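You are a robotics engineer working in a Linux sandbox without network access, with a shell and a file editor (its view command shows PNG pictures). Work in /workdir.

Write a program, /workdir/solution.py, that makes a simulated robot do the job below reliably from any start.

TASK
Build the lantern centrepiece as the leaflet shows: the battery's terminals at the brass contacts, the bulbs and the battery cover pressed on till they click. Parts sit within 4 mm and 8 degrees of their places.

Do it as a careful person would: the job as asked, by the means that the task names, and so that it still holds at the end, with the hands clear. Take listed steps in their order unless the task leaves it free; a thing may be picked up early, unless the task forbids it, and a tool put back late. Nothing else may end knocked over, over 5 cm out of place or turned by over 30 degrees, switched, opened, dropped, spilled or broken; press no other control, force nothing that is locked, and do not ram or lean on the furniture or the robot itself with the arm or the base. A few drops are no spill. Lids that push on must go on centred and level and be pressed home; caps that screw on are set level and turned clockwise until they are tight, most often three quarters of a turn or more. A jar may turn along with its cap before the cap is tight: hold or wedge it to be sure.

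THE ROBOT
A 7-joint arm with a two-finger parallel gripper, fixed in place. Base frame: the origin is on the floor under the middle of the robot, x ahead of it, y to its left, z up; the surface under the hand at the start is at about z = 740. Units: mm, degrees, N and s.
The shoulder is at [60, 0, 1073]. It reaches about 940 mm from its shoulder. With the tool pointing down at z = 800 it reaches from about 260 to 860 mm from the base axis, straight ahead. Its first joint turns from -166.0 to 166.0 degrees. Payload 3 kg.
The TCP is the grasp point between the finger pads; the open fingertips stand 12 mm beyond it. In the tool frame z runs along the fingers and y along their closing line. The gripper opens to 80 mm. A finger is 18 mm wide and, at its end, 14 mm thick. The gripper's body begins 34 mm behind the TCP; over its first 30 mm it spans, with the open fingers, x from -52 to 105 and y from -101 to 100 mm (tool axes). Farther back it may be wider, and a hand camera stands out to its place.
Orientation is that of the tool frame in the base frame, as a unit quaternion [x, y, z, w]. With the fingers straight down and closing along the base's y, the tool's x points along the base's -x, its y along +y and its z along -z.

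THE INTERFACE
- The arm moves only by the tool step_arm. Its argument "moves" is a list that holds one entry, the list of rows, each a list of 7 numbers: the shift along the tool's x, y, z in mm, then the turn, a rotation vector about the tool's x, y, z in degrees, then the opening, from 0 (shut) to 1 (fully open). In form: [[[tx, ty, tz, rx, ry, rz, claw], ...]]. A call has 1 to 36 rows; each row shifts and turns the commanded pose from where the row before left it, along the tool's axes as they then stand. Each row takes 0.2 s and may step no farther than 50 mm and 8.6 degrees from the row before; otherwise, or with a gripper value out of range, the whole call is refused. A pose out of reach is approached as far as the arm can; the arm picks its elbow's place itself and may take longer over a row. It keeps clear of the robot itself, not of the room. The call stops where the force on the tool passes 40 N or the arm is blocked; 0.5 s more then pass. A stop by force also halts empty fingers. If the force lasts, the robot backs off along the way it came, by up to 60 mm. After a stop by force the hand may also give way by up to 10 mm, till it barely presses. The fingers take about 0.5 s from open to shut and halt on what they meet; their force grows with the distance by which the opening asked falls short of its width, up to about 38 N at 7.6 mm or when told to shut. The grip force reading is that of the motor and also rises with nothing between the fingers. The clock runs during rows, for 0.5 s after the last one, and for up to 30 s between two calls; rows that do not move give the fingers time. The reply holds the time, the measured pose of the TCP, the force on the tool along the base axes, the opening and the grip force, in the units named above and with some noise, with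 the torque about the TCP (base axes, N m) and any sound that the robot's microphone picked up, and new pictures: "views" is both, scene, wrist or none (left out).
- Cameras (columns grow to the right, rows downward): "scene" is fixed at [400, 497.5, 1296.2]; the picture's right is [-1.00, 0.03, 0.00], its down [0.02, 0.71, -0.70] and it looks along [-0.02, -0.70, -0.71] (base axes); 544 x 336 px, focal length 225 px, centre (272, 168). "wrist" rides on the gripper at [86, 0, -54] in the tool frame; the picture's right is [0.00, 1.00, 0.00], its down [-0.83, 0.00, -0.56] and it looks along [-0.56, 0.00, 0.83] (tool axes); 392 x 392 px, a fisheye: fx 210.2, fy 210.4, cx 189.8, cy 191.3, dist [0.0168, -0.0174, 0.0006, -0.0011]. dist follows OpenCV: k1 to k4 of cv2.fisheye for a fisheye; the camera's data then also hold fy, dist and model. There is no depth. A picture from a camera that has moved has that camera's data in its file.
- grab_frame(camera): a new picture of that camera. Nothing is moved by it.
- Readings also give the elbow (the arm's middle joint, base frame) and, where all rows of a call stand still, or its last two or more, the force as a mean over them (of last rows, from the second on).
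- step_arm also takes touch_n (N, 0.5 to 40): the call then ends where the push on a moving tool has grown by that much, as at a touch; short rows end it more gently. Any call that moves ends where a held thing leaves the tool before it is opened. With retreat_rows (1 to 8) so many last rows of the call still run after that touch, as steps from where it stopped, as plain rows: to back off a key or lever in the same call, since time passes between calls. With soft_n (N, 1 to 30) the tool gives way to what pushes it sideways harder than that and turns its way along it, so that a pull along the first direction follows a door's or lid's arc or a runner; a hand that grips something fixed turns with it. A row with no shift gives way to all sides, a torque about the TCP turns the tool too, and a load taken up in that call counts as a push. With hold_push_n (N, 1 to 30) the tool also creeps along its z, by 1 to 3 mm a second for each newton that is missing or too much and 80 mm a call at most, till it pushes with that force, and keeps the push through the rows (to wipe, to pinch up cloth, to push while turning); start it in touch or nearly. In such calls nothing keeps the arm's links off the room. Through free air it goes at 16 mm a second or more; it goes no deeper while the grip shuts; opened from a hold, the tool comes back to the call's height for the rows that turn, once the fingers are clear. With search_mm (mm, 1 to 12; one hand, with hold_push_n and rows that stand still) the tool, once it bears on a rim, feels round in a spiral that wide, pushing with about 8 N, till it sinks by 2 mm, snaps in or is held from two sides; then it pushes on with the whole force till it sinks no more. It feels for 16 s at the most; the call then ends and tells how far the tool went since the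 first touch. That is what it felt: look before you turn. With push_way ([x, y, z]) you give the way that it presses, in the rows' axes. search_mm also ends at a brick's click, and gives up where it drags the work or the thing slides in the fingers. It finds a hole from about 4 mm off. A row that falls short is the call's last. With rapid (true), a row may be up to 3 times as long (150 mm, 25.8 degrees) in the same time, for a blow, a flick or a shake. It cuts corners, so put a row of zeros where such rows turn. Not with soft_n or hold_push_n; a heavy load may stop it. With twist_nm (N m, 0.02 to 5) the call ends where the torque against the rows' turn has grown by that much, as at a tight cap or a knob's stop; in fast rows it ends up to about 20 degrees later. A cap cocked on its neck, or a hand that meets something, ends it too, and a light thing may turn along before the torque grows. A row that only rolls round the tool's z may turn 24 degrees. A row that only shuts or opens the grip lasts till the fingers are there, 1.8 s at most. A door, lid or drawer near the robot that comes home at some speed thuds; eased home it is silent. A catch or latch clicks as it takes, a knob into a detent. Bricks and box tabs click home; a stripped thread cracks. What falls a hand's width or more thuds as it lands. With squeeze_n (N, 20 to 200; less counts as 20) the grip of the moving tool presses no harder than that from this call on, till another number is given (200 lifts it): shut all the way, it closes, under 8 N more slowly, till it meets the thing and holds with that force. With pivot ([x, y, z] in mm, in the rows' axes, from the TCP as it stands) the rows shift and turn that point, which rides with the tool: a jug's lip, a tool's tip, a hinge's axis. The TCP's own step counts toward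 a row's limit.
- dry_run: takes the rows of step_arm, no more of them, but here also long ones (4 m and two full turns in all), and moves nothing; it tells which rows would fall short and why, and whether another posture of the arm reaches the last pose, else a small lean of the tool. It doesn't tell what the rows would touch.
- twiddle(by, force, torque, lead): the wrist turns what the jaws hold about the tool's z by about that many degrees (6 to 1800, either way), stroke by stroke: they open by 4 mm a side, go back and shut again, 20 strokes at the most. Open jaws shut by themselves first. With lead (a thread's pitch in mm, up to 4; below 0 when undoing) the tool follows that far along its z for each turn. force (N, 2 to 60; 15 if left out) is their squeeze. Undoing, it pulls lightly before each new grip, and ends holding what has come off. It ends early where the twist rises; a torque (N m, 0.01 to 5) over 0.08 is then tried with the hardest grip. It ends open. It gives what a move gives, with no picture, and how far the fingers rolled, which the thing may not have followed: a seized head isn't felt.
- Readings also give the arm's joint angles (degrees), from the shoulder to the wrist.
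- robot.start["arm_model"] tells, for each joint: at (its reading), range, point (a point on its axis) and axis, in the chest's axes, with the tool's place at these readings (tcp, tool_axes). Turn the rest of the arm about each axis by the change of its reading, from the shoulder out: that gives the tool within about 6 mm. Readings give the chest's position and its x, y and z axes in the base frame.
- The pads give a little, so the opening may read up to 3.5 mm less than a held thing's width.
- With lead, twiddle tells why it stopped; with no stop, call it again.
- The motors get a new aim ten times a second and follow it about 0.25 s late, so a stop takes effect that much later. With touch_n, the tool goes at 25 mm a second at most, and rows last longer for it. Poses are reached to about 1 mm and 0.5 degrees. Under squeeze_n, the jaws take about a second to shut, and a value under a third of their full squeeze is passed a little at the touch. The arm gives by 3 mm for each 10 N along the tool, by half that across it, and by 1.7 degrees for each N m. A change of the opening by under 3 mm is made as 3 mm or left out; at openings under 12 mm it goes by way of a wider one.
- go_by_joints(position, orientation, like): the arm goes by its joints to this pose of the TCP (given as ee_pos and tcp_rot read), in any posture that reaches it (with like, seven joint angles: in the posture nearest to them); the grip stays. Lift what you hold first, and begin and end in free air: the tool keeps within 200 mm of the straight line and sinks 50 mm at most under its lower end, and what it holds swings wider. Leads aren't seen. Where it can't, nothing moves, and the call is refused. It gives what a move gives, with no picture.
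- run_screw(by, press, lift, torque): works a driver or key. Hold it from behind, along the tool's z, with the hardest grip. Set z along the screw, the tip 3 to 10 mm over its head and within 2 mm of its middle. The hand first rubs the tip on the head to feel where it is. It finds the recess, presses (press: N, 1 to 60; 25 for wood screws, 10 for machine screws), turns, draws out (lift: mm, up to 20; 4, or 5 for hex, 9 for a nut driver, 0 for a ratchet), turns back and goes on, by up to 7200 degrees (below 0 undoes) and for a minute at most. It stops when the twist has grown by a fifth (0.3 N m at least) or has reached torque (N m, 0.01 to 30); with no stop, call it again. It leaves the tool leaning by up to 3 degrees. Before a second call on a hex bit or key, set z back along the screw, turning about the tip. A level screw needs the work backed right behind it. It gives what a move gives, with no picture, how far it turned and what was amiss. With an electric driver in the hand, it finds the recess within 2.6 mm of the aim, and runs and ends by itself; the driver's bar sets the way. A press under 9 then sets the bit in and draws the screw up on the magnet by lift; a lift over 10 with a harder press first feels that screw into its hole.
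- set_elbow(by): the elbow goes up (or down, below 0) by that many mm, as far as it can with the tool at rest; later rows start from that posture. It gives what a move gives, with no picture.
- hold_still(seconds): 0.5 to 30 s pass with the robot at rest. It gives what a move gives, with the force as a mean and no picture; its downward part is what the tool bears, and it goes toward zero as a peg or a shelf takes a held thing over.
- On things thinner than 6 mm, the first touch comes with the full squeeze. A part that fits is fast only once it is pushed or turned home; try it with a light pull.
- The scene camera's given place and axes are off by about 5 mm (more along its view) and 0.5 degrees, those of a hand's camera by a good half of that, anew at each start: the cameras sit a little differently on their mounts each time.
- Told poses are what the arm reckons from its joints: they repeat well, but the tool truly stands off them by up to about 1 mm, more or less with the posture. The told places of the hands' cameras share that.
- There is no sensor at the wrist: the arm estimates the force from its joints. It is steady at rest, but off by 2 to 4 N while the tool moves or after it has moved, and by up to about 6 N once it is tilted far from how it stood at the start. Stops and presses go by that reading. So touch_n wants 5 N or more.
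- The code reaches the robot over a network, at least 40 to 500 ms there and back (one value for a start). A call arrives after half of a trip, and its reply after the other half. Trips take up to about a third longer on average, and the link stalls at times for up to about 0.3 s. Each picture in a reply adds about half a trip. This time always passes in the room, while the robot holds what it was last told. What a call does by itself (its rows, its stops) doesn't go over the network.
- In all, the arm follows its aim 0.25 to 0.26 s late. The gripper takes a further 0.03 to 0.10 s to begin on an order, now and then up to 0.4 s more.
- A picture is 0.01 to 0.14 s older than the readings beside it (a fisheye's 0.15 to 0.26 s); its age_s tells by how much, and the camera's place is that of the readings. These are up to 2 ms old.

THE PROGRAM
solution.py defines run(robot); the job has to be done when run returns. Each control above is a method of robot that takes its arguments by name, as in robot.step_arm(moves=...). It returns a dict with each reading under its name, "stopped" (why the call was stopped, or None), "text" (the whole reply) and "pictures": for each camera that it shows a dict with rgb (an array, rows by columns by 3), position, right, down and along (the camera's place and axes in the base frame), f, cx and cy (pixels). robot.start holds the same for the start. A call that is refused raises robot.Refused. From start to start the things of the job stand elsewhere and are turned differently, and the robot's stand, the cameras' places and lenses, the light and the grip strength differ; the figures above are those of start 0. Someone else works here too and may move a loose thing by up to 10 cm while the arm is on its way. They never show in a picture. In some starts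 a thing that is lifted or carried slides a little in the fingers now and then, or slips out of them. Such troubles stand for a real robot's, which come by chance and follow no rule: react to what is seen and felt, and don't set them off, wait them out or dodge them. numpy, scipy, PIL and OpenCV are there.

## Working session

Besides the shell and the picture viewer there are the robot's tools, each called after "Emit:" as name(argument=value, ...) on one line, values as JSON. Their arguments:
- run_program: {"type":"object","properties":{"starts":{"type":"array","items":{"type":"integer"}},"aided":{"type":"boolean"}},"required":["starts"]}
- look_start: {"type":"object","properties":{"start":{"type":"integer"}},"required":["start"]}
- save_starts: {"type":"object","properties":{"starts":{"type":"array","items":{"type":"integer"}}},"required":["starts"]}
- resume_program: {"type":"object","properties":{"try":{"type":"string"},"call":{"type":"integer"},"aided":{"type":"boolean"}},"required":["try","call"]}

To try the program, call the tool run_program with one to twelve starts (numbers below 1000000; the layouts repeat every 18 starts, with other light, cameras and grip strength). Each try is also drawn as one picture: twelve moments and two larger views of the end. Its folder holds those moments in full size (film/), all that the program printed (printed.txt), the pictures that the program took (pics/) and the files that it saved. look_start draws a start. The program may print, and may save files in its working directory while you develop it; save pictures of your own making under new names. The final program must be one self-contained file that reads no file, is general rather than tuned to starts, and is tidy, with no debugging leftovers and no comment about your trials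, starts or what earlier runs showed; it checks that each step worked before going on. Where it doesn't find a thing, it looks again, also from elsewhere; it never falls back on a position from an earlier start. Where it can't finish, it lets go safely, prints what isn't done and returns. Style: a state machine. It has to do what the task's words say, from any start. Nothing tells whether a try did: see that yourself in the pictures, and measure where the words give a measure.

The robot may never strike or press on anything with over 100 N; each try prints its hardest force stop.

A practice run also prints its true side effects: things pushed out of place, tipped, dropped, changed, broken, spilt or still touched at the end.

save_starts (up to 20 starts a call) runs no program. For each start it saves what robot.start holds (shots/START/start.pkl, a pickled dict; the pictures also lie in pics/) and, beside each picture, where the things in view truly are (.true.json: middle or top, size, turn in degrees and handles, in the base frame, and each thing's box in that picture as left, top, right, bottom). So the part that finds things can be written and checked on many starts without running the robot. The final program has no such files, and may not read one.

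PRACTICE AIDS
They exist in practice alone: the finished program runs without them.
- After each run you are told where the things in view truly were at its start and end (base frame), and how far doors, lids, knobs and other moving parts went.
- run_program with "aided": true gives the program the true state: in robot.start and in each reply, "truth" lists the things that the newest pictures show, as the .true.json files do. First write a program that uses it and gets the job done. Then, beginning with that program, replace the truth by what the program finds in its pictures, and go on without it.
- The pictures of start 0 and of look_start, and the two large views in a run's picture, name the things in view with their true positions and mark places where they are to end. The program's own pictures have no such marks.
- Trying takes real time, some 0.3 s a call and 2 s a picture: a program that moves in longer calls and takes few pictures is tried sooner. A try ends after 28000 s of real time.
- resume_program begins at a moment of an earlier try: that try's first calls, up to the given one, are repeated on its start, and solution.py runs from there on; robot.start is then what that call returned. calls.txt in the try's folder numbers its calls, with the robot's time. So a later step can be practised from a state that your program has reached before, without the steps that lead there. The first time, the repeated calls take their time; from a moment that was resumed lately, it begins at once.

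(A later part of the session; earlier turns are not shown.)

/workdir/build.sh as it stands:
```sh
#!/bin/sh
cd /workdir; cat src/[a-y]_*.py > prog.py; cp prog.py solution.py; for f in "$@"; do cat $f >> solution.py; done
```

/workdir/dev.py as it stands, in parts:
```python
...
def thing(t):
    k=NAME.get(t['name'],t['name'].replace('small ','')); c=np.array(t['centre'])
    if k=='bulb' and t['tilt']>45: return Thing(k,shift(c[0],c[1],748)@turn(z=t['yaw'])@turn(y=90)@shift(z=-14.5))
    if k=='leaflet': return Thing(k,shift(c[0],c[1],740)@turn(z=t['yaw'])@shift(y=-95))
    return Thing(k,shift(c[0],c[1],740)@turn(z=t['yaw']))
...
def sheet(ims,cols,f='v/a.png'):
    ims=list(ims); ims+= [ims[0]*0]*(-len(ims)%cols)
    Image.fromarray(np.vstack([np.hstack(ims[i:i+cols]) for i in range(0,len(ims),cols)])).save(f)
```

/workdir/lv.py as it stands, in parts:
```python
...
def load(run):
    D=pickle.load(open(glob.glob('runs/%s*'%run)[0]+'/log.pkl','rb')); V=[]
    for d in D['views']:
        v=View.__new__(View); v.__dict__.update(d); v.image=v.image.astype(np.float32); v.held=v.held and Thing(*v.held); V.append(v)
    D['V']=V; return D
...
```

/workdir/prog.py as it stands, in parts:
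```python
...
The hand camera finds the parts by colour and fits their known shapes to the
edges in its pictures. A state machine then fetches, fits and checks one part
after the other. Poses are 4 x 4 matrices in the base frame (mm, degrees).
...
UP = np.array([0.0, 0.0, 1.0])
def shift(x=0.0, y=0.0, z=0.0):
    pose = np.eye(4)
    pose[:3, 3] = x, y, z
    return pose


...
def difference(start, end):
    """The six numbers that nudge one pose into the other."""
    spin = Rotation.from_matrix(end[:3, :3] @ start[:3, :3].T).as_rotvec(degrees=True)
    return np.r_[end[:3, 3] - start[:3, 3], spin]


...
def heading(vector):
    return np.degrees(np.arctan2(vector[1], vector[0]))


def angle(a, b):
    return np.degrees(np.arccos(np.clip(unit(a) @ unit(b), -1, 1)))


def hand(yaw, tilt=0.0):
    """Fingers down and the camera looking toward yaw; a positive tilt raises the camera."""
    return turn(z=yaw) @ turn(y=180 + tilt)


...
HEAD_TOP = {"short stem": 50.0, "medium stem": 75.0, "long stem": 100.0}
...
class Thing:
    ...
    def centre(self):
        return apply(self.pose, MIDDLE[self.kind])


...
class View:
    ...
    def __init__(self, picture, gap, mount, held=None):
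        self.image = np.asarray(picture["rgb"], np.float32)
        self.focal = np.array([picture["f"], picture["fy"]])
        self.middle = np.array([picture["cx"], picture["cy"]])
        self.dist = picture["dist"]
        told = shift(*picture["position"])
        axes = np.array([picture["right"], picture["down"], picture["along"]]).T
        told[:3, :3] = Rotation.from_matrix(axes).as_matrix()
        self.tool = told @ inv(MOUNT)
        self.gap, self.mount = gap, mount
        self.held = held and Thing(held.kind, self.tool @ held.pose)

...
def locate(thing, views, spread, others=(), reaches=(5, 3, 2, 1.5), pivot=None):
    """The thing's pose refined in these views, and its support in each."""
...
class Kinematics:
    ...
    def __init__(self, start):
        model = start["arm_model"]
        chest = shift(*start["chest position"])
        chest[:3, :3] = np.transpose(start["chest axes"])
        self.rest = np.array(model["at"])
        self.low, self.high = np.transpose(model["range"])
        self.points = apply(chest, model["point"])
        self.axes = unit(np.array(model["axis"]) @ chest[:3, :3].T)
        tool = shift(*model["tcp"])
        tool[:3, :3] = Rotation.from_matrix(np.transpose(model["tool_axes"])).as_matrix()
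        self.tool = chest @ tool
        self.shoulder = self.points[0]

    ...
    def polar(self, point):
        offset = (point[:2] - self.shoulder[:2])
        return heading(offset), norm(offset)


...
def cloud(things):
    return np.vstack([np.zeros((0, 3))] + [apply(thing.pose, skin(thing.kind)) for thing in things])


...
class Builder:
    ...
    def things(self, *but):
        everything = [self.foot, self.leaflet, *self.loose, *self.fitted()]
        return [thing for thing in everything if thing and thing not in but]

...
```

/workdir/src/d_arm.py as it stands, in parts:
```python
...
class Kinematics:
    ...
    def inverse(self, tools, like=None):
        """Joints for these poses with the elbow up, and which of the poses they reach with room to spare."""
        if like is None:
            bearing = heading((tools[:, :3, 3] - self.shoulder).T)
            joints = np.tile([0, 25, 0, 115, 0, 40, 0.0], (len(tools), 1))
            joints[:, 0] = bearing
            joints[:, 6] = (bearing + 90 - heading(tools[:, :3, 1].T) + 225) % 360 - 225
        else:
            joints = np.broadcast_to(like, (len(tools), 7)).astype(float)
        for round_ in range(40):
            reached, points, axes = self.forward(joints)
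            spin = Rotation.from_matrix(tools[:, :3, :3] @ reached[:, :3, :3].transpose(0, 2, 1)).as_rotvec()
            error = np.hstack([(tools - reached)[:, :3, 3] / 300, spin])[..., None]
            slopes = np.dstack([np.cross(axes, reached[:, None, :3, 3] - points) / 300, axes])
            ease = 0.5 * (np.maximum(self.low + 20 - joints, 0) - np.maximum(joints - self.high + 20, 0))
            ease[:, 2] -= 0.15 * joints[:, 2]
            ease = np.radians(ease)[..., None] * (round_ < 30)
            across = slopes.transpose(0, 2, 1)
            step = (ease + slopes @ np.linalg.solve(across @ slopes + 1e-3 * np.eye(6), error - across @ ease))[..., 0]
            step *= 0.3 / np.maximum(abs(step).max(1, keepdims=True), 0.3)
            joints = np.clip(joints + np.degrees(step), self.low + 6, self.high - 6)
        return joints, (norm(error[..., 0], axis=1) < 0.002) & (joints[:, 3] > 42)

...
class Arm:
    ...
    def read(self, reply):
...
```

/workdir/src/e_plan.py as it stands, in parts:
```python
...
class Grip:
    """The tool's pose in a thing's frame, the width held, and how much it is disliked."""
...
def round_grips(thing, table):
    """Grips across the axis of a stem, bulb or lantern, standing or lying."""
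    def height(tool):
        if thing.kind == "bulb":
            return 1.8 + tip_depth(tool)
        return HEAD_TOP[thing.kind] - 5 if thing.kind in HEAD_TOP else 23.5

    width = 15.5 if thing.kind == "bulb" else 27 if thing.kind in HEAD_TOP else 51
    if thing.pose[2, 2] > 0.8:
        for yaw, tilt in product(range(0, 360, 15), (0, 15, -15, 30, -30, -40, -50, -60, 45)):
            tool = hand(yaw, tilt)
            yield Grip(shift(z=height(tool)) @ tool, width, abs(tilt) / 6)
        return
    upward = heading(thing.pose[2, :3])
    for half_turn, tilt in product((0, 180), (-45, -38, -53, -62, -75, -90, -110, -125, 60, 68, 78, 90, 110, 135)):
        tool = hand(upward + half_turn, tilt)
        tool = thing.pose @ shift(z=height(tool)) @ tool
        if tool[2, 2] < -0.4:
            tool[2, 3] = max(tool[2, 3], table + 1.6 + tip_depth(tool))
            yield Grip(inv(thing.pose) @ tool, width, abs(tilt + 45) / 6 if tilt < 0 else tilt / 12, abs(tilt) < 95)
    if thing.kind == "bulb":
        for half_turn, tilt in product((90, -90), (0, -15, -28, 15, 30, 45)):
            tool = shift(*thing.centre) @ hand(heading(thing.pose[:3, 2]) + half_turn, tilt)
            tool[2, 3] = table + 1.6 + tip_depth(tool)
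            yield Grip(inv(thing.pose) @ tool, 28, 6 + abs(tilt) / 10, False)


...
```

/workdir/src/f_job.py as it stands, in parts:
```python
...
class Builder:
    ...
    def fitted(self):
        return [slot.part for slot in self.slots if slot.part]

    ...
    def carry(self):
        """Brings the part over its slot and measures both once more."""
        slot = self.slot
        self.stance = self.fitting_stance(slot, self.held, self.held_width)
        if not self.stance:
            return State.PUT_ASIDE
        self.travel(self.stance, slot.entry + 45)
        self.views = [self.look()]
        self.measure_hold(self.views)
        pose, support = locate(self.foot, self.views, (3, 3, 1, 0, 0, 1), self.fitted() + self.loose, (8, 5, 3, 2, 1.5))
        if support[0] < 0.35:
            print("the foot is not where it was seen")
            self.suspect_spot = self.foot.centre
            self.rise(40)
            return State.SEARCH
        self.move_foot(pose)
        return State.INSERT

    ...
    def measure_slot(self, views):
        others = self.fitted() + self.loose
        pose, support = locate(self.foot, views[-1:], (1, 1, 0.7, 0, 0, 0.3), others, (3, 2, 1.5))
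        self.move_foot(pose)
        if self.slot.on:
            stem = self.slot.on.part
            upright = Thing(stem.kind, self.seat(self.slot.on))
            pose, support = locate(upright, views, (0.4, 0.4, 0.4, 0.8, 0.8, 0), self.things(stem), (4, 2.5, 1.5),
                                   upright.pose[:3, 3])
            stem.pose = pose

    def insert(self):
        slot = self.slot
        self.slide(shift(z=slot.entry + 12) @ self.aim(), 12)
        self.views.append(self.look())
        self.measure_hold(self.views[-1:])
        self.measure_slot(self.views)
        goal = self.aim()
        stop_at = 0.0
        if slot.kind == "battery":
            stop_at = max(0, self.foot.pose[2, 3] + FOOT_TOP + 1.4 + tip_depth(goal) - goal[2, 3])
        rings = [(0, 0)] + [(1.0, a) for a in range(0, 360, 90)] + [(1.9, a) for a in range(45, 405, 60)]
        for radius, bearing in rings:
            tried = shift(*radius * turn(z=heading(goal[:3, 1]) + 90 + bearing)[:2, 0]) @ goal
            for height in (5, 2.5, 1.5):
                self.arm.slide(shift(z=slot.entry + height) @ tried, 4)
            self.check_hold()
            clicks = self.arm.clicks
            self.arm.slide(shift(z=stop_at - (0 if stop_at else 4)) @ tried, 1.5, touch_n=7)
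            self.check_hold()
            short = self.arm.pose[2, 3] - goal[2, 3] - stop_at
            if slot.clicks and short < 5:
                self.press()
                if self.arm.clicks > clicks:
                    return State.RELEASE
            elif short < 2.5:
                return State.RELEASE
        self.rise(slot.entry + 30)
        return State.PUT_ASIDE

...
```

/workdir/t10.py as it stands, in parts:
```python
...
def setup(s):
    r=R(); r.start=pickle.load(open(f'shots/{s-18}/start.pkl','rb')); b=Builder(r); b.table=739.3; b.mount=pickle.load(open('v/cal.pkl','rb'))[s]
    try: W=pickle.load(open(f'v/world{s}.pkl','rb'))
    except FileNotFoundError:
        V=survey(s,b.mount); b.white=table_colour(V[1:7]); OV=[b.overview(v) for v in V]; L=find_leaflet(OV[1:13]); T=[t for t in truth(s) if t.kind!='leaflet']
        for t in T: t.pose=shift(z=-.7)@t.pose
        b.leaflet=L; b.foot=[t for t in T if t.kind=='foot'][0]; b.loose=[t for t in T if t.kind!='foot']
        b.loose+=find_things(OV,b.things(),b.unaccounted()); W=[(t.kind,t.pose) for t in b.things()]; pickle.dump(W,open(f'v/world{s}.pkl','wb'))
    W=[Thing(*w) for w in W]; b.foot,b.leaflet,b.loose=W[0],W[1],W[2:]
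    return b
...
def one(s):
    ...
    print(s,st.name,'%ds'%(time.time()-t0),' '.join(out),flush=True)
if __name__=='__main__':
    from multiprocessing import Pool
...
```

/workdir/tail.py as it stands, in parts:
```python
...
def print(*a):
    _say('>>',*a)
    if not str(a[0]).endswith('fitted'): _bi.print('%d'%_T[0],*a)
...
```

View /workdir/v/a.png

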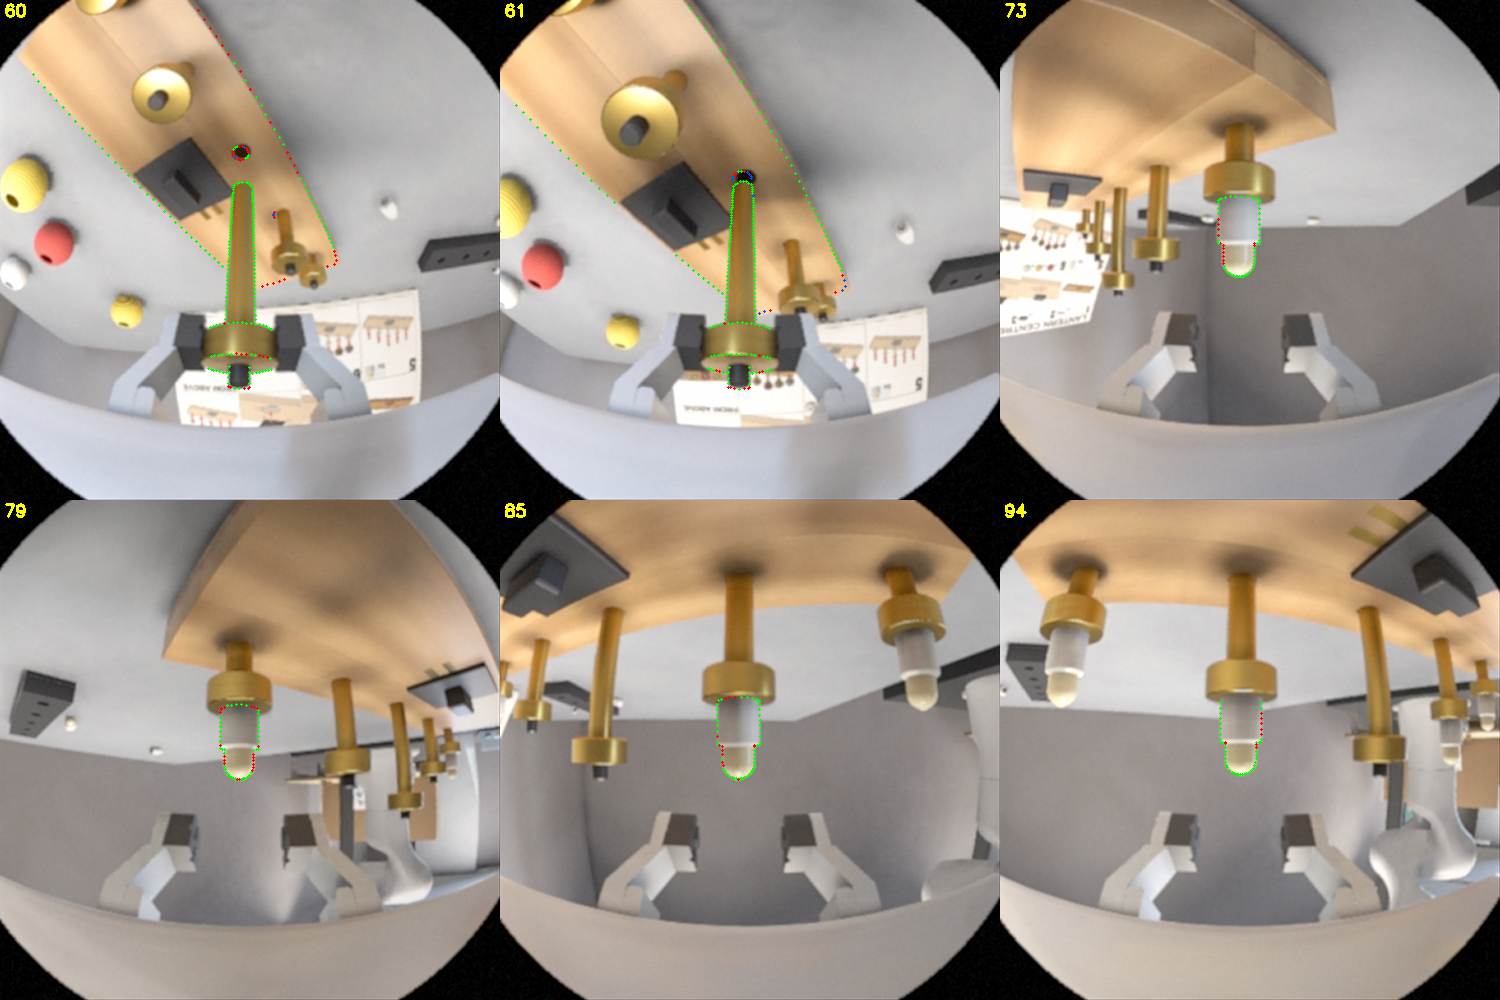

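```bash
cd /workdir && export OMP_NUM_THREADS=1 OPENBLAS_NUM_THREADS=1 && cat > t13.py <<'E'
from lv import *
D=load(sys.argv[1]); V=D['V']
P0=[e for e in D['log'] if e[0]=='state' and e[2]=='calibrate'][0][3][0][1]; print(P0[:3,3],heading(P0[:3,0]))
for e in D['log']:
    if e[0]=='loc' and e[3]=='foot':
        v=V[e[6][-1]]; oth=[Thing(*o) for o in e[8]]; out=[]
        for spread,reach in (((0,0,0,0,0,0),(1.5,)),((1,1,0.05,0,0,.3),(3,2,1.5,1.5)),((1,1,.5,0,0,.3),(3,2,1.5,1.5)),((3,3,0.05,0,0,1),(8,5,3,2,1.5))):
            p,s=locate(Thing('foot',P0),[v],spread,oth,reach); d=difference(P0,p); out.append('%5.1f %5.1f %5.1f %5.2f s%.2f'%(*d[[0,1,2,5]],s[0]))
        print(v.idx,'tilt %3.0f yaw %4.0f'%(angle(v.tool[:3,2],-UP)*np.sign(v.tool[2,0]),heading(v.tool[:3,1])-90),out[0][-5:],' | '.join(out[1:]))
E
python3 t13.py 010; cat dims.py; cat t9.py
```

```text
[ 552.35 -107.3   739.01] 21.725084232473844
24 tilt   1 yaw -248 s0.80  -0.1   0.3  -0.0 -0.04 s0.82 |  -0.1   0.4  -0.1 -0.04 s0.82 |  -0.1   0.3  -0.0 -0.05 s0.82
25 tilt  -0 yaw -249 s0.63  -0.7   1.2  -0.0 -0.06 s0.72 |  -0.7   1.3  -0.2 -0.07 s0.71 |  -0.7   1.2  -0.0 -0.06 s0.72
30 tilt  -0 yaw   21 s0.90   0.3   0.1   0.0 -0.01 s0.94 |   0.3   0.0   0.2 -0.02 s0.95 |   0.3   0.1   0.0 -0.01 s0.94
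31 tilt  -1 yaw   21 s0.93   0.1  -0.0   0.0 -0.05 s0.93 |   0.1  -0.1   0.1 -0.04 s0.93 |   0.1  -0.0   0.0 -0.05 s0.93
36 tilt  15 yaw  -23 s0.57   0.5  -1.4  -0.0 -0.52 s0.66 |   0.6  -1.4  -0.1 -0.52 s0.67 |   0.6  -1.6  -0.0 -0.62 s0.67
37 tilt  15 yaw  -23 s0.74   0.2  -0.3  -0.0 -0.10 s0.76 |   0.2  -0.4  -0.2 -0.10 s0.76 |   0.3  -0.8  -0.0 -0.36 s0.73
42 tilt   1 yaw   21 s0.94  -0.1   0.1  -0.0 -0.10 s0.95 |  -0.1   0.1  -0.1 -0.10 s0.95 |  -0.1   0.1  -0.0 -0.11 s0.95
43 tilt   1 yaw   21 s0.89  -0.1  -0.1  -0.0 -0.05 s0.91 |  -0.0  -0.0  -0.1 -0.04 s0.91 |  -0.1  -0.0  -0.0 -0.05 s0.91
48 tilt   0 yaw   22 s0.94   0.0  -0.0  -0.0 -0.09 s0.95 |   0.0   0.0   0.0 -0.07 s0.95 |   0.0   0.0  -0.0 -0.10 s0.95
49 tilt  -1 yaw   22 s0.94   0.0  -0.1  -0.0 -0.07 s0.95 |   0.0  -0.0  -0.0 -0.06 s0.95 |   0.0  -0.1  -0.0 -0.09 s0.95
54 tilt   0 yaw   22 s0.90   0.3  -0.0  -0.0 -0.10 s0.94 |   0.3  -0.0  -0.1 -0.09 s0.94 |   0.3  -0.0  -0.0 -0.10 s0.94
55 tilt  -0 yaw   21 s0.89   0.3   0.2  -0.0 -0.00 s0.91 |   0.4   0.2  -0.1 -0.01 s0.91 |   0.3   0.2  -0.0  0.00 s0.91
60 tilt -15 yaw   -9 s0.67   0.0  -0.5  -0.0 -0.21 s0.72 |   0.3  -0.6  -0.4 -0.17 s0.73 |   0.1  -0.5  -0.0 -0.26 s0.71
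61 tilt -15 yaw   -9 s0.72  -0.0   0.1  -0.0 -0.12 s0.73 |   0.2   0.1  -0.3 -0.10 s0.74 |  -0.1   0.1  -0.0 -0.15 s0.73
65 tilt   0 yaw   22 s0.26  -0.2  -1.8  -0.0  0.26 s0.95 |  -0.1  -1.8  -0.1  0.26 s0.95 |  -0.2  -1.9  -0.0  0.28 s0.95
66 tilt   0 yaw   22 s0.17   0.1  -1.8  -0.0  0.22 s0.95 |   0.1  -1.8  -0.0  0.25 s0.95 |   0.1  -1.8  -0.0  0.30 s0.96
71 tilt -53 yaw   67 s0.60   0.4  -1.3  -0.0  0.36 s0.93 |   0.5  -1.3  -0.1  0.35 s0.93 |   0.5  -1.3  -0.0  0.43 s0.94
72 tilt -54 yaw   67 s0.51   1.2  -1.1   0.0  0.39 s0.89 |   1.1  -1.1   0.0  0.39 s0.89 |   1.2  -1.1   0.0  0.45 s0.89
77 tilt -45 yaw -218 s0.21  -0.6  -2.2  -0.0  0.12 s0.75 |  -0.8  -1.9  -0.6  0.28 s0.80 |  -0.5  -2.3  -0.0  0.19 s0.75
78 tilt -45 yaw -218 s0.44  -0.7  -1.7  -0.0  0.03 s0.71 |  -0.8  -1.7  -0.2  0.01 s0.72 |  -0.6  -2.0  -0.0  0.18 s0.73
83 tilt -53 yaw -263 s0.46   0.3  -1.4  -0.0  0.27 s0.76 |   0.9  -0.5  -0.4  0.25 s0.79 |   0.3  -1.6   0.0  0.39 s0.78
84 tilt -54 yaw -263 s0.50  -0.0  -1.7  -0.0  0.22 s0.93 |  -0.4  -1.3  -0.2  0.25 s0.94 |   0.1  -2.0  -0.0  0.39 s0.97
92 tilt -53 yaw -233 s0.30  -0.1  -2.0  -0.0  0.29 s0.96 |  -0.1  -1.5  -0.3  0.30 s0.95 |  -0.1  -2.2  -0.0  0.38 s0.96
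93 tilt -54 yaw -233 s0.34  -0.4  -2.4  -0.0  0.18 s0.93 |  -0.2  -1.2  -0.6  0.12 s0.89 |  -0.3  -2.8  -0.0  0.25 s0.97
101 tilt -53 yaw -218 s0.32   0.3  -1.7  -0.0  0.28 s0.95 |   0.0  -1.7  -0.1  0.32 s0.96 |  -0.1  -1.9  -0.0  0.39 s0.97
102 tilt -53 yaw -218 s0.35   0.4  -1.8  -0.0  0.36 s0.95 |   0.1  -1.6  -0.2  0.36 s0.94 |   0.5  -1.9  -0.0  0.45 s0.95
107 tilt   0 yaw    7 s0.33   0.7  -1.5   0.0  0.21 s0.96 |   0.6  -1.4   0.2  0.24 s0.96 |   0.8  -1.8   0.0  0.14 s0.97
108 tilt  -0 yaw    7 s0.43   0.5  -1.4   0.0  0.27 s0.94 |   0.4  -1.3   0.2  0.30 s0.93 |   0.6  -1.6   0.0  0.22 s0.94
113 tilt  -0 yaw   37 s0.38   0.1  -1.6  -0.0  0.14 s0.95 |   0.1  -1.6  -0.1  0.15 s0.95 |  -0.0  -1.7  -0.0  0.21 s0.95
114 tilt   1 yaw   37 s0.26   0.0  -1.9  -0.0  0.14 s0.93 |   0.3  -1.8  -0.4  0.19 s0.96 |   0.1  -2.1  -0.0  0.30 s0.94
119 tilt  -1 yaw   22 s0.26  -0.0  -1.8   0.0  0.23 s0.94 |  -0.1  -1.8   0.0  0.18 s0.93 |  -0.0  -1.9   0.0  0.32 s0.95
120 tilt  -1 yaw   22 s0.18   0.2  -1.8   0.0  0.22 s0.95 |   0.2  -1.8   0.1  0.23 s0.95 |   0.2  -1.9   0.0  0.24 s0.96
125 tilt   0 yaw   22 s0.34   0.5  -1.6   0.0  0.21 s0.95 |   0.5  -1.7   0.1  0.22 s0.95 |   0.4  -1.8   0.0  0.28 s0.95
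126 tilt   1 yaw   22 s0.26   0.3  -1.6  -0.0  0.16 s0.92 |   0.4  -1.6  -0.2  0.17 s0.93 |   0.1  -1.9  -0.0  0.32 s0.95
131 tilt  -0 yaw   22 s0.39   0.5  -1.4   0.0  0.23 s0.94 |   0.5  -1.4   0.0  0.23 s0.94 |   0.4  -1.5  -0.0  0.28 s0.95
132 tilt  -1 yaw   22 s0.34   0.6  -1.4   0.0  0.25 s0.96 |   0.6  -1.4   0.0  0.25 s0.96 |   0.6  -1.5  -0.0  0.30 s0.96
from dev import *
from scipy.spatial import cKDTree
def bary(pc):
    C=pc.corners; W=np.zeros((len(pc.points),len(C)))
    for i,(p,t) in enumerate(zip(pc.points,pc.tangents)):
        d=C-p; al=d@t; on=norm(d-al[:,None]*t,axis=1)<1e-6
        a=np.where(on&(al<0),al,-1e9).argmax(); b=np.where(on&(al>0),al,1e9).argmin()
        W[i,a]=al[b]/(al[b]-al[a]); W[i,b]=1-W[i,a]
    return W
def dimfit(build,g0,gs,cases,reaches=(4,3,2,2,1.5,1.5),names=None):
    """cases: [pose, spread, views, others, extra-args]; build(g,*extra)->shape"""
    g0=np.array(g0,float); g=g0.copy(); gs=np.maximum(gs,1e-5); X=[np.zeros(6) for c in cases]
    for reach in reaches:
        H=np.diag(gs**-2.); b=(g-g0)/gs**2; keep=[]; E=[]; cache={}; N=0
        for (pose,spread,views,others,ex),x in zip(cases,X):
            if ex not in cache:
                sh=build(g,*ex); W=[bary(p) for p in sh]; P=np.vstack([p.points for p in sh])
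                dP=[(np.vstack([w@p.corners for w,p in zip(W,build(g+d,*ex))])-P)/.01 for d in .01*np.eye(len(g))]
                cache[ex]=sh,cKDTree(P),dP
            sh,tree,dP=cache[ex]; piv=apply(pose,np.mean(extent(sh),0)); xs=np.maximum(np.array(spread,float),1e-4)
            sg=[Sighting(v,sh,lambda x,b=inv(v.camera):b@nudged(pose,x,piv),others) for v in views]
            for q in sg: q.measure(x,reach)
            sg=[q for q in sg if len(q.points)]
            if not sg: keep.append(None); continue
            er=lambda x:np.concatenate([q.errors(x) for q in sg]); e=er(x); N+=sum(len(q.points) for q in sg)
            Jx=np.stack([er(x+d)-e for d in .01*np.eye(6)],1)/.01; P0=[q.points for q in sg]; I=[tree.query(p)[1] for p in P0]; Jg=[]
            for d in dP:
                for q,p,i in zip(sg,P0,I): q.points=p+.01*d[i]
                Jg.append((er(x)-e)/.01)
            Jg=np.stack(Jg,1); w=1/(1+(e/(.35*reach))**2)/.5
            A=(Jx.T*w)@Jx+np.diag(xs**-2); B=(Jx.T*w)@Jg; c=(Jx.T*w)@e+x/xs**2
            H+=(Jg.T*w)@Jg-B.T@np.linalg.solve(A,B); b=b+(Jg.T*w)@e-B.T@np.linalg.solve(A,c); keep.append((A,B,c)); E.append(e)
        dg=-np.linalg.solve(H,b); g=g+dg
        X=[x-np.linalg.solve(k[0],k[2]+k[1]@dg) if k else x for x,k in zip(X,keep)]
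    E=np.concatenate(E); print(dict(zip(names.split(),g.round(2).tolist())),'sd',np.sqrt(np.diag(inv(H))),'med',np.median(abs(E)).round(2),'sup',((abs(E)<.8).sum()/N).round(2),'dx',np.mean(X,0))
    return g,X
def battery(g): return [Piece("navy", box(g[:2], (-g[2], g[2]), (g[3], g[4])), creases=True),Piece("yellow", box(g[5:7], (-g[7], g[7]), (g[4]+.05, g[4]+.1)))]
BAT=('x0 x1 w z0 z1 y0 y1 yw',[-23.7,20.7,13,.3,17,9,20.3,12.7],[1,1,1,.05,.5,1,1,1])
def cover(g): return [Piece("black", box((-g[0], g[0]), (-g[1], g[1]), g[2:4]), 3),Piece("black", box((-g[4], g[4]), (-g[5], g[5]), (g[3], g[6])), creases=True)]
COV=('a b z0 z1 ra rb rz',[30,29,3.2,5.7,16,6.5,19.7],[1,1,.5,1,1,1,1])
def stem(g,top): return [Piece("brass", rod(g[0], g[1], top+g[3], sides=20)),Piece("brass", rod(g[2], top+g[3], top+g[4]), creases=True),Piece("black", rod(g[5], top+g[4], top+g[6], sides=12))]
STEM=('r z0 R h0 h1 pr pz',[5.5,.3,13.5,-11.7,-.3,3.8,7.7],[1,.05,1,1,1,1,1])
def bulb(g):
    dome=[(g[3], g[2])] + [(g[3] * np.cos(a), g[4] + (g[5]-g[4]) * np.sin(a)) for a in np.radians([0, 25, 50, 72])]
    return [Piece("white", rod(g[0], g[1], g[2], sides=24)), Piece("cream", lathe(*dome, sides=16), 1.5)]
BULB=('r z0 z1 dr dz top',[7.7,.3,17,6.3,22.5,29],[1,.05,1,1,1,1])
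def lantern(g,colour):
    arc = np.radians(np.linspace(-66, 66, 11))
    globe = lathe(*zip(g[0] * np.cos(arc), 23.5 + g[1] * np.sin(arc) / np.sin(arc[-1])), sides=24)
    return [Piece(colour, globe, 5)] + [Piece("hole", rod(g[2], z, z + 0.05, sides=20)) for z in (23.4-g[1], 23.55+g[1])]
LAN=('r h b',[26.5,23.5,9],[1,1,1])
from dims import *
m=nudged(MOUNT,pickle.load(open('v/joint.pkl','rb'))[0]); C=pickle.load(open('v/cal.pkl','rb'))
def W(*files): return [View(pic(f'runs/{r}_start0/pics/{n}_wrist.png'),g,m) for r,n,g in files]
sp=(2,2,.7,0,0,3)
def far(kind):
    out=[]
    for s in range(18,36):
        V=survey(s,C[s])[1:]; T=truth(s)
        for t in T:
            if kind in t.kind and not(t.kind=='bulb' and t.pose[2,2]>.5):
                vs=[v for v in V if norm(v.camera[:3,3]-t.centre)<(330 if kind in('battery','cover') else 270) and v.shows(apply(inv(v.camera),t.centre[None]))[0]]
                ex=(HEAD_TOP[t.kind],) if kind=='stem' else (t.kind.split()[0],) if kind=='lantern' else ()
                if vs: out.append([shift(z=-.8)@t.pose,(1,1,.3,0,0,1),vs,[o for o in T if o is not t],ex])
    return out
foot=Thing('foot',shift(552.4,-107.3,739)@turn(z=21.7))
near=dict(battery=[[shift(776,-148,739)@turn(z=-108),sp,W(f),[],()] for f in [('006','028',80),('003','013',80),('003','011',80)]],
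cover=[[shift(716,75,739)@turn(z=-97),sp,W(f),[],()] for f in [('006','059',40),('006','062',40)]],
stem=[[shift(540.5,247,739),sp,W(('007','025',48)),[],(75,)]]+[[shift(606,-53,746.8),(1,1,.7,.5,.5,0),W(f),[foot],(75,)] for f in [('007','045',48),('007','064',15),('007','066',15)]],
bulb=[[shift(631,60,747)@turn(z=38)@turn(y=90)@shift(z=-14.5),sp,W(f),[],()] for f in [('007','052',36.4),('007','054',36.4)]]+[[shift(606,-53,823.8),(1,1,3,.5,.5,0),W(('007','075',36.4)),[],()]],
lantern=[[shift(491,-442,739),sp,W(('007','082',80)),[],('white',)],[shift(786,-304,739),sp,W(('003','011',80),('003','013',80)),[],('yellow',)],[shift(606,-53,821.8),sp,W(('007','097',80)),[],('white',)]])
for k,b,(nm,g,gs) in (('battery',battery,BAT),('cover',cover,COV),('stem',stem,STEM),('bulb',bulb,BULB),('lantern',lantern,LAN)):
    print(k); dimfit(b,g,np.array(gs),near[k],names=nm); dimfit(b,g,np.array(gs),far(k),names=nm,reaches=(3,2,2,1.5))
```

```bash
cd /workdir && export OMP_NUM_THREADS=1 OPENBLAS_NUM_THREADS=1 && cat > t14.py <<'E'
from t10 import *
import matplotlib; matplotlib.use('Agg'); import matplotlib.pyplot as plt
fig,ax=plt.subplots(2,2,figsize=(15,15))
for a,s in zip(ax.flat,map(int,sys.argv[1:])):
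    b=setup(s)
    for t in b.things():
        c=cloud([t]); a.scatter(-c[:,1],c[:,0],s=2,c=c[:,2]-740,vmin=0,vmax=120); a.text(-t.centre[1]+20,t.centre[0],t.kind[:8]+' r%d'%b.kinematics.polar(t.centre)[1],fontsize=9)
    a.plot(*[[-b.kinematics.shoulder[1]],[b.kinematics.shoulder[0]]],'ro'); a.set_aspect(1); a.set_title(str(s))
    sc=pickle.load(open(f'shots/{s-18}/start.pkl','rb'))['pictures']['scene']['position']; a.plot(-sc[1],sc[0],'bs')
plt.tight_layout(); plt.savefig('v/a.png',dpi=85)
for s in range(18): 
    st=pickle.load(open(f'shots/{s}/start.pkl','rb')); print(s,st['pictures']['scene']['position'],st['chest position'],st['ee_pos'])
E
python3 t14.py 19 30 31 35
```

```text
Traceback (most recent call last):
  File "/workdir/t14.py", line 2, in <module>
    import matplotlib; matplotlib.use('Agg'); import matplotlib.pyplot as plt
    ^^^^^^^^^^^^^^^^^
ModuleNotFoundError: No module named 'matplotlib'
```

View /workdir/v/a.png

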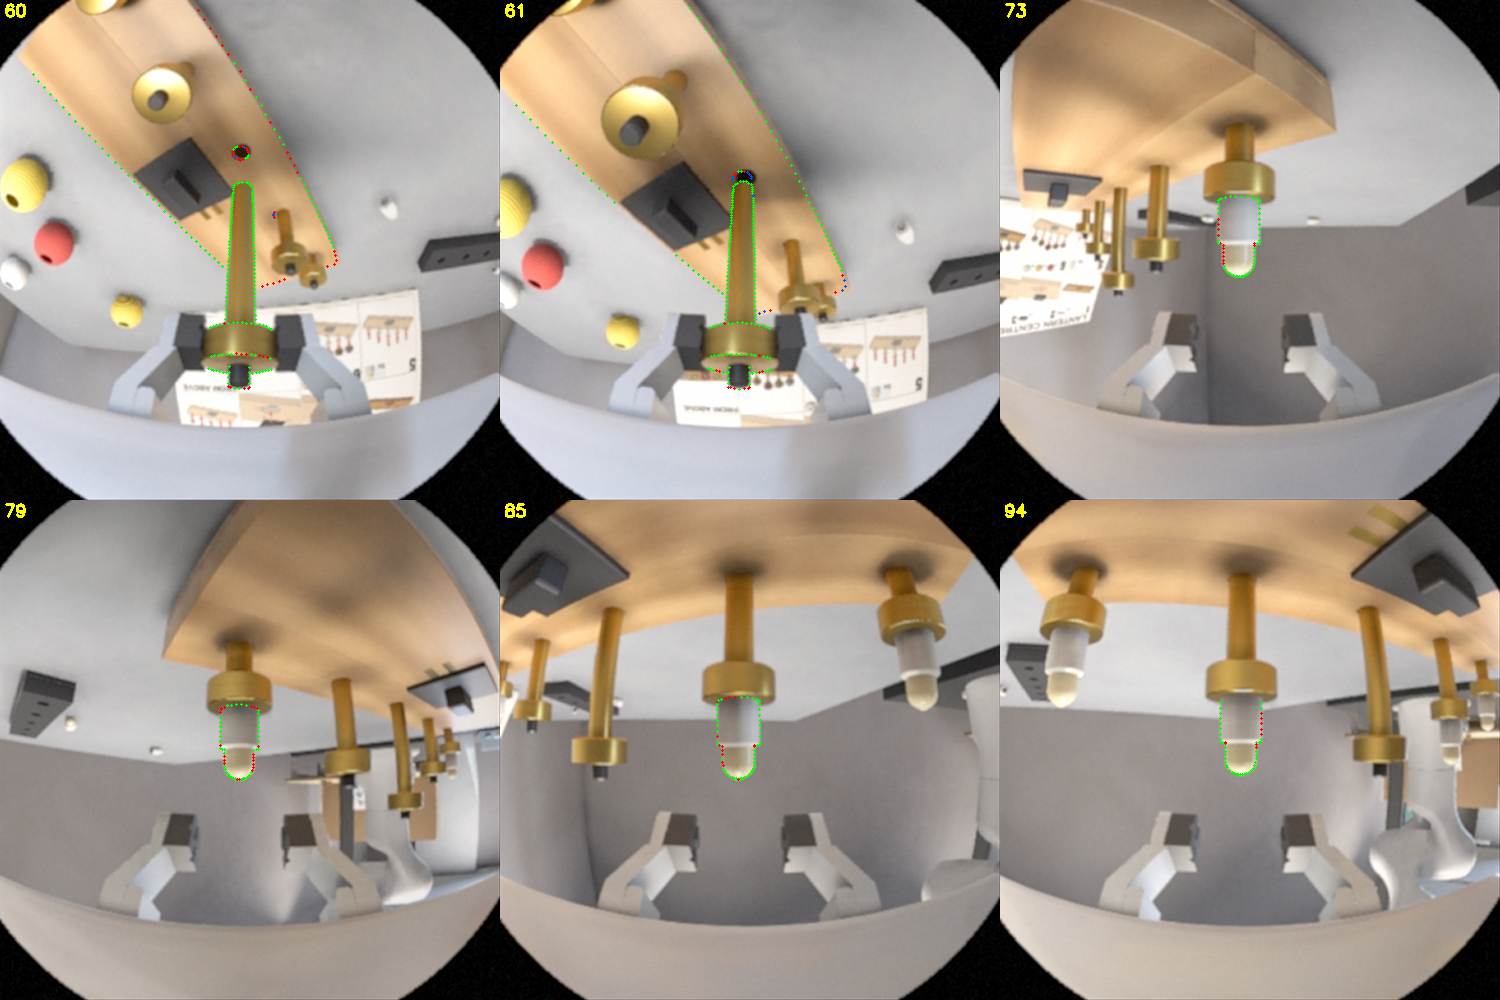

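```bash
cd /workdir && export OMP_NUM_THREADS=1 OPENBLAS_NUM_THREADS=1 && cat > t14.py <<'E'
from t10 import *
def topmap(things,K=None,title=''):
    im=np.full((560,750,3),255,np.uint8); px=lambda p:(int(420-p[1]*.5),int(550-p[0]*.5))
    for t in things:
        for p in cloud([t]): h=int(min(255,max(0,(p[2]-740)*2))); cv2.circle(im,px(p),1,(h,100,255-h),-1)
        cv2.putText(im,t.kind[:2]+t.kind[-1]+('%d'%K.polar(t.centre)[1] if K else ''),(px(t.centre)[0]+10,px(t.centre)[1]),0,.4,(0,0,0),1)
    if K: cv2.circle(im,px(K.shoulder),8,(255,0,0),-1)
    cv2.putText(im,title,(5,20),0,.7,(0,0,0),2); return im
if __name__=='__main__':
    ims=[]
    for s in map(int,sys.argv[1:]):
        b=setup(s); ims.append(topmap(b.things(),b.kinematics,str(s)))
    sheet(ims,2)
E
python3 t14.py 19 30 31 35; python3 - <<'E'
import pickle
for s in range(18): 
    st=pickle.load(open(f'/workdir/shots/{s}/start.pkl','rb')); print(s,st['pictures']['scene']['position'],st['chest position'],st['ee_pos'])
E
```

```text
0 [ 400.   497.5 1296.2] [-0.0, 0.0, 1072.9] [270.4, -308.1, 1017.6]
1 [  50.9 -497.3 1296.5] [-0.1, -0.1, 1073.1] [427.1, 361.7, 991.4]
2 [ 221.9 -498.1 1296.4] [-0.1, 0.1, 1073.1] [466.5, 142.8, 1016.8]
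3 [ 399.5  648.6 1455.5] [-0.0, 0.1, 1073.1] [404.4, 144.8, 1020.9]
4 [ 222.4  648.7 1296.5] [0.1, 0.1, 1072.8] [433.8, -152.1, 1009.8]
5 [ 399.  -497.8 1451.7] [0.0, -0.1, 1072.9] [352.3, 436.4, 1052.3]
6 [ 399.1 -498.3 1455.7] [-0.2, -0.0, 1073.1] [469.4, 289.9, 1009.8]
7 [ 222.7 -648.5 1296.9] [-0.0, 0.0, 1073.1] [405.0, 101.8, 992.6]
8 [ 401.7  498.9 1295.8] [-0.1, 0.2, 1072.8] [473.8, -118.5, 1043.4]
9 [  52.8 -499.4 1456.7] [-0.0, 0.1, 1073.2] [424.7, 361.2, 1015.7]
10 [  52.8 -649.2 1456.7] [0.0, -0.2, 1073.1] [455.3, 177.3, 1013.4]
11 [ 400.8 -497.9 1296. ] [0.0, -0.1, 1073.0] [364.3, -130.5, 1027.3]
12 [ 398.6 -648.2 1455.9] [0.1, 0.1, 1073.1] [400.4, 90.7, 1082.7]
13 [ 401.7  499.3 1455.7] [-0.0, 0.1, 1073.0] [400.9, 78.9, 1066.7]
14 [ 399.  -499.  1295.4] [0.0, 0.0, 1072.9] [279.9, -385.5, 1016.0]
15 [ 399.6  498.5 1455.5] [0.0, -0.0, 1072.9] [409.2, -67.2, 1084.1]
16 [ 402.1  499.2 1455.9] [0.1, 0.1, 1073.0] [404.4, -8.7, 1073.1]
17 [ 220.2 -497.4 1456.4] [0.0, -0.1, 1073.1] [273.7, 478.4, 1074.0]
```

View /workdir/v/a.png

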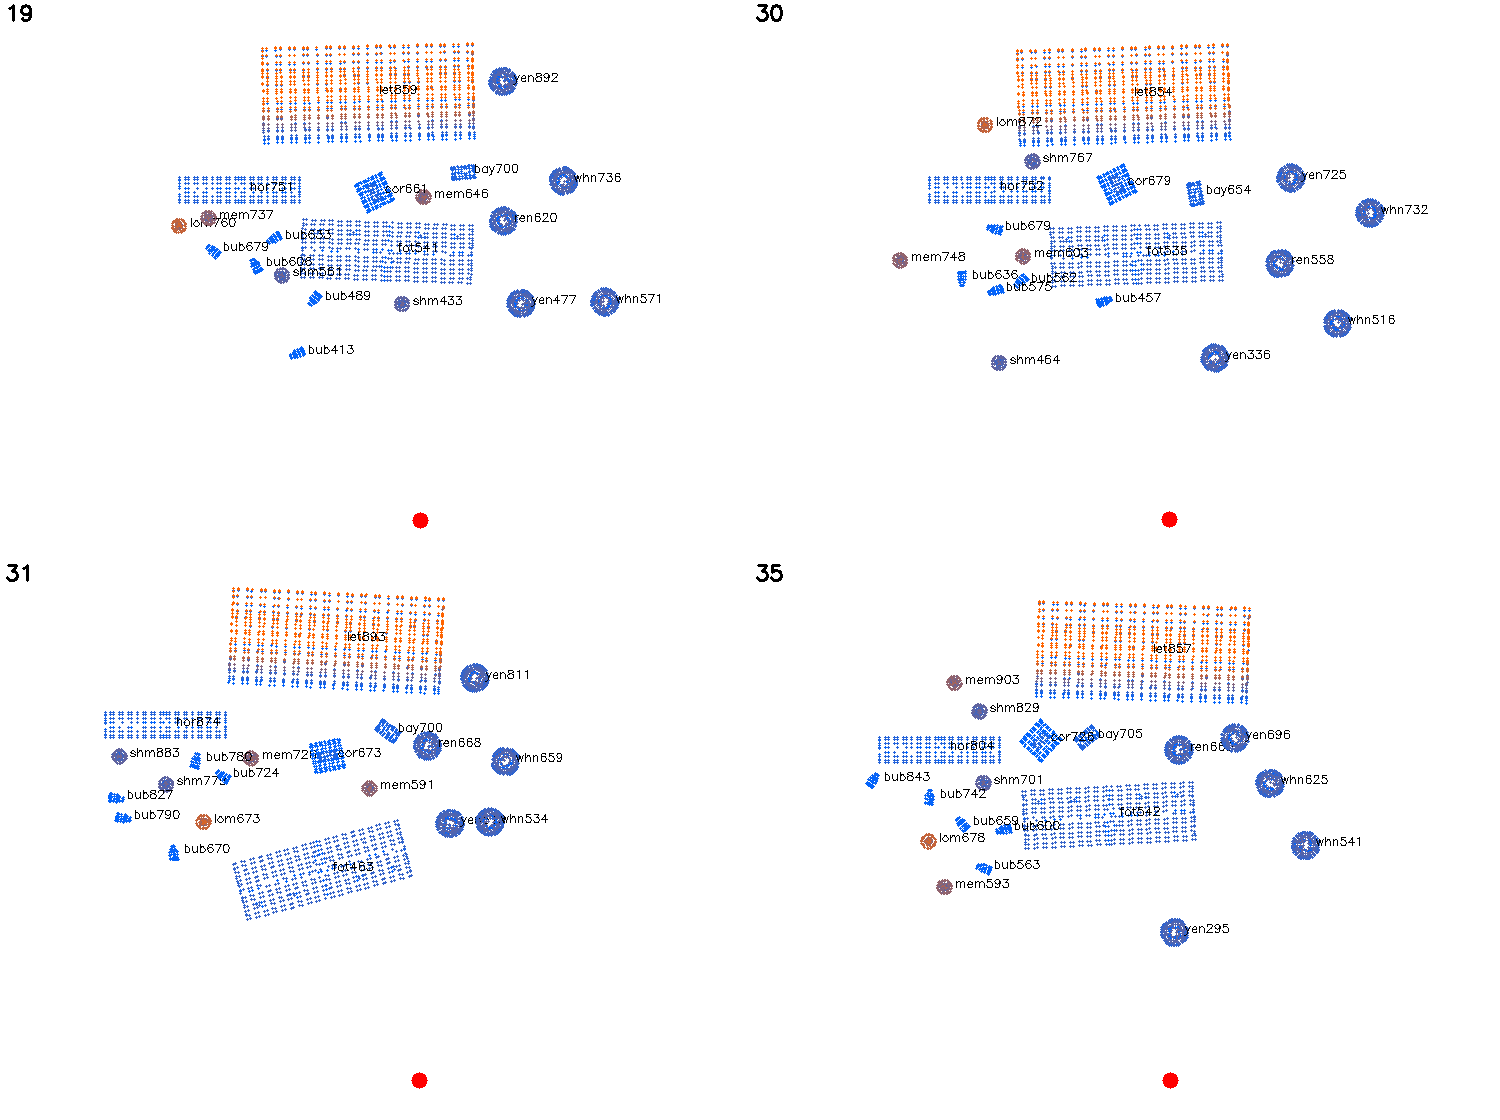

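```bash
cd /workdir && export OMP_NUM_THREADS=1 OPENBLAS_NUM_THREADS=1 && python3 - <<'E'
def sub(f,a,b):
    s=open(f).read(); assert s.count(a)==1,(f,a,s.count(a)); open(f,'w').write(s.replace(a,b))
sub('src/f_job.py','(3, 3, 1, 0, 0, 1), self.fitted() + self.loose, (8, 5, 3, 2, 1.5))','(2, 2, 0, 0, 0, 0.5), self.fitted() + self.loose, (5, 3, 2, 1.5))')
sub('src/f_job.py','(1, 1, 0.7, 0, 0, 0.3), others','(1, 1, 0, 0, 0, 0.3), others')
sub('src/f_job.py','1.5, touch_n=7)','1.5, touch_n=12 if slot.kind in HEAD_TOP else 7)')
sub('src/d_arm.py','joints[:, 3] > 42','joints[:, 3] > 33')
sub('src/e_plan.py','''(0, 15, -15, 30, -30, -40, -50, -60, 45)):
            tool = hand(yaw, tilt)
            yield Grip(shift(z=height(tool)) @ tool, width, abs(tilt) / 6)''','''(0, 15, -15, 30, -30, 42, -42, 52, -52)):
            tool = hand(yaw, tilt)
            yield Grip(shift(z=height(tool)) @ tool, width, abs(tilt) / 6)
            if abs(tilt) > 40 and thing.kind != "bulb":
                yield Grip(shift(z=height(tool)) @ tool @ shift(z=-6), width, 8 + abs(tilt) / 6, False)''')
E
./build.sh tail.py; python3 -c "
from t10 import *
for s in (19,35): one(s)"
```

```text
19 GIVE_UP 12s bay:20/20!16 cor:20/20 shm:0/0 shm:0/0 mem:0/0 mem:0/0 lom:0/0 bub:45/-45 bub:37/-53 bub:37/-53 bub:37/-53 bub:28/-62 whn:0/0 whn:0/0 yen:0/0
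35 GIVE_UP 7s bay:0/0 cor:0/0 shm:0/0 shm:-15/-15 mem:0/0 mem:52/52!22 lom:0/0 bub:-22/68 bub:37/-53 bub:37/-53 ASIDE bulb r742 t0 c6 bub:-22/68!21
```

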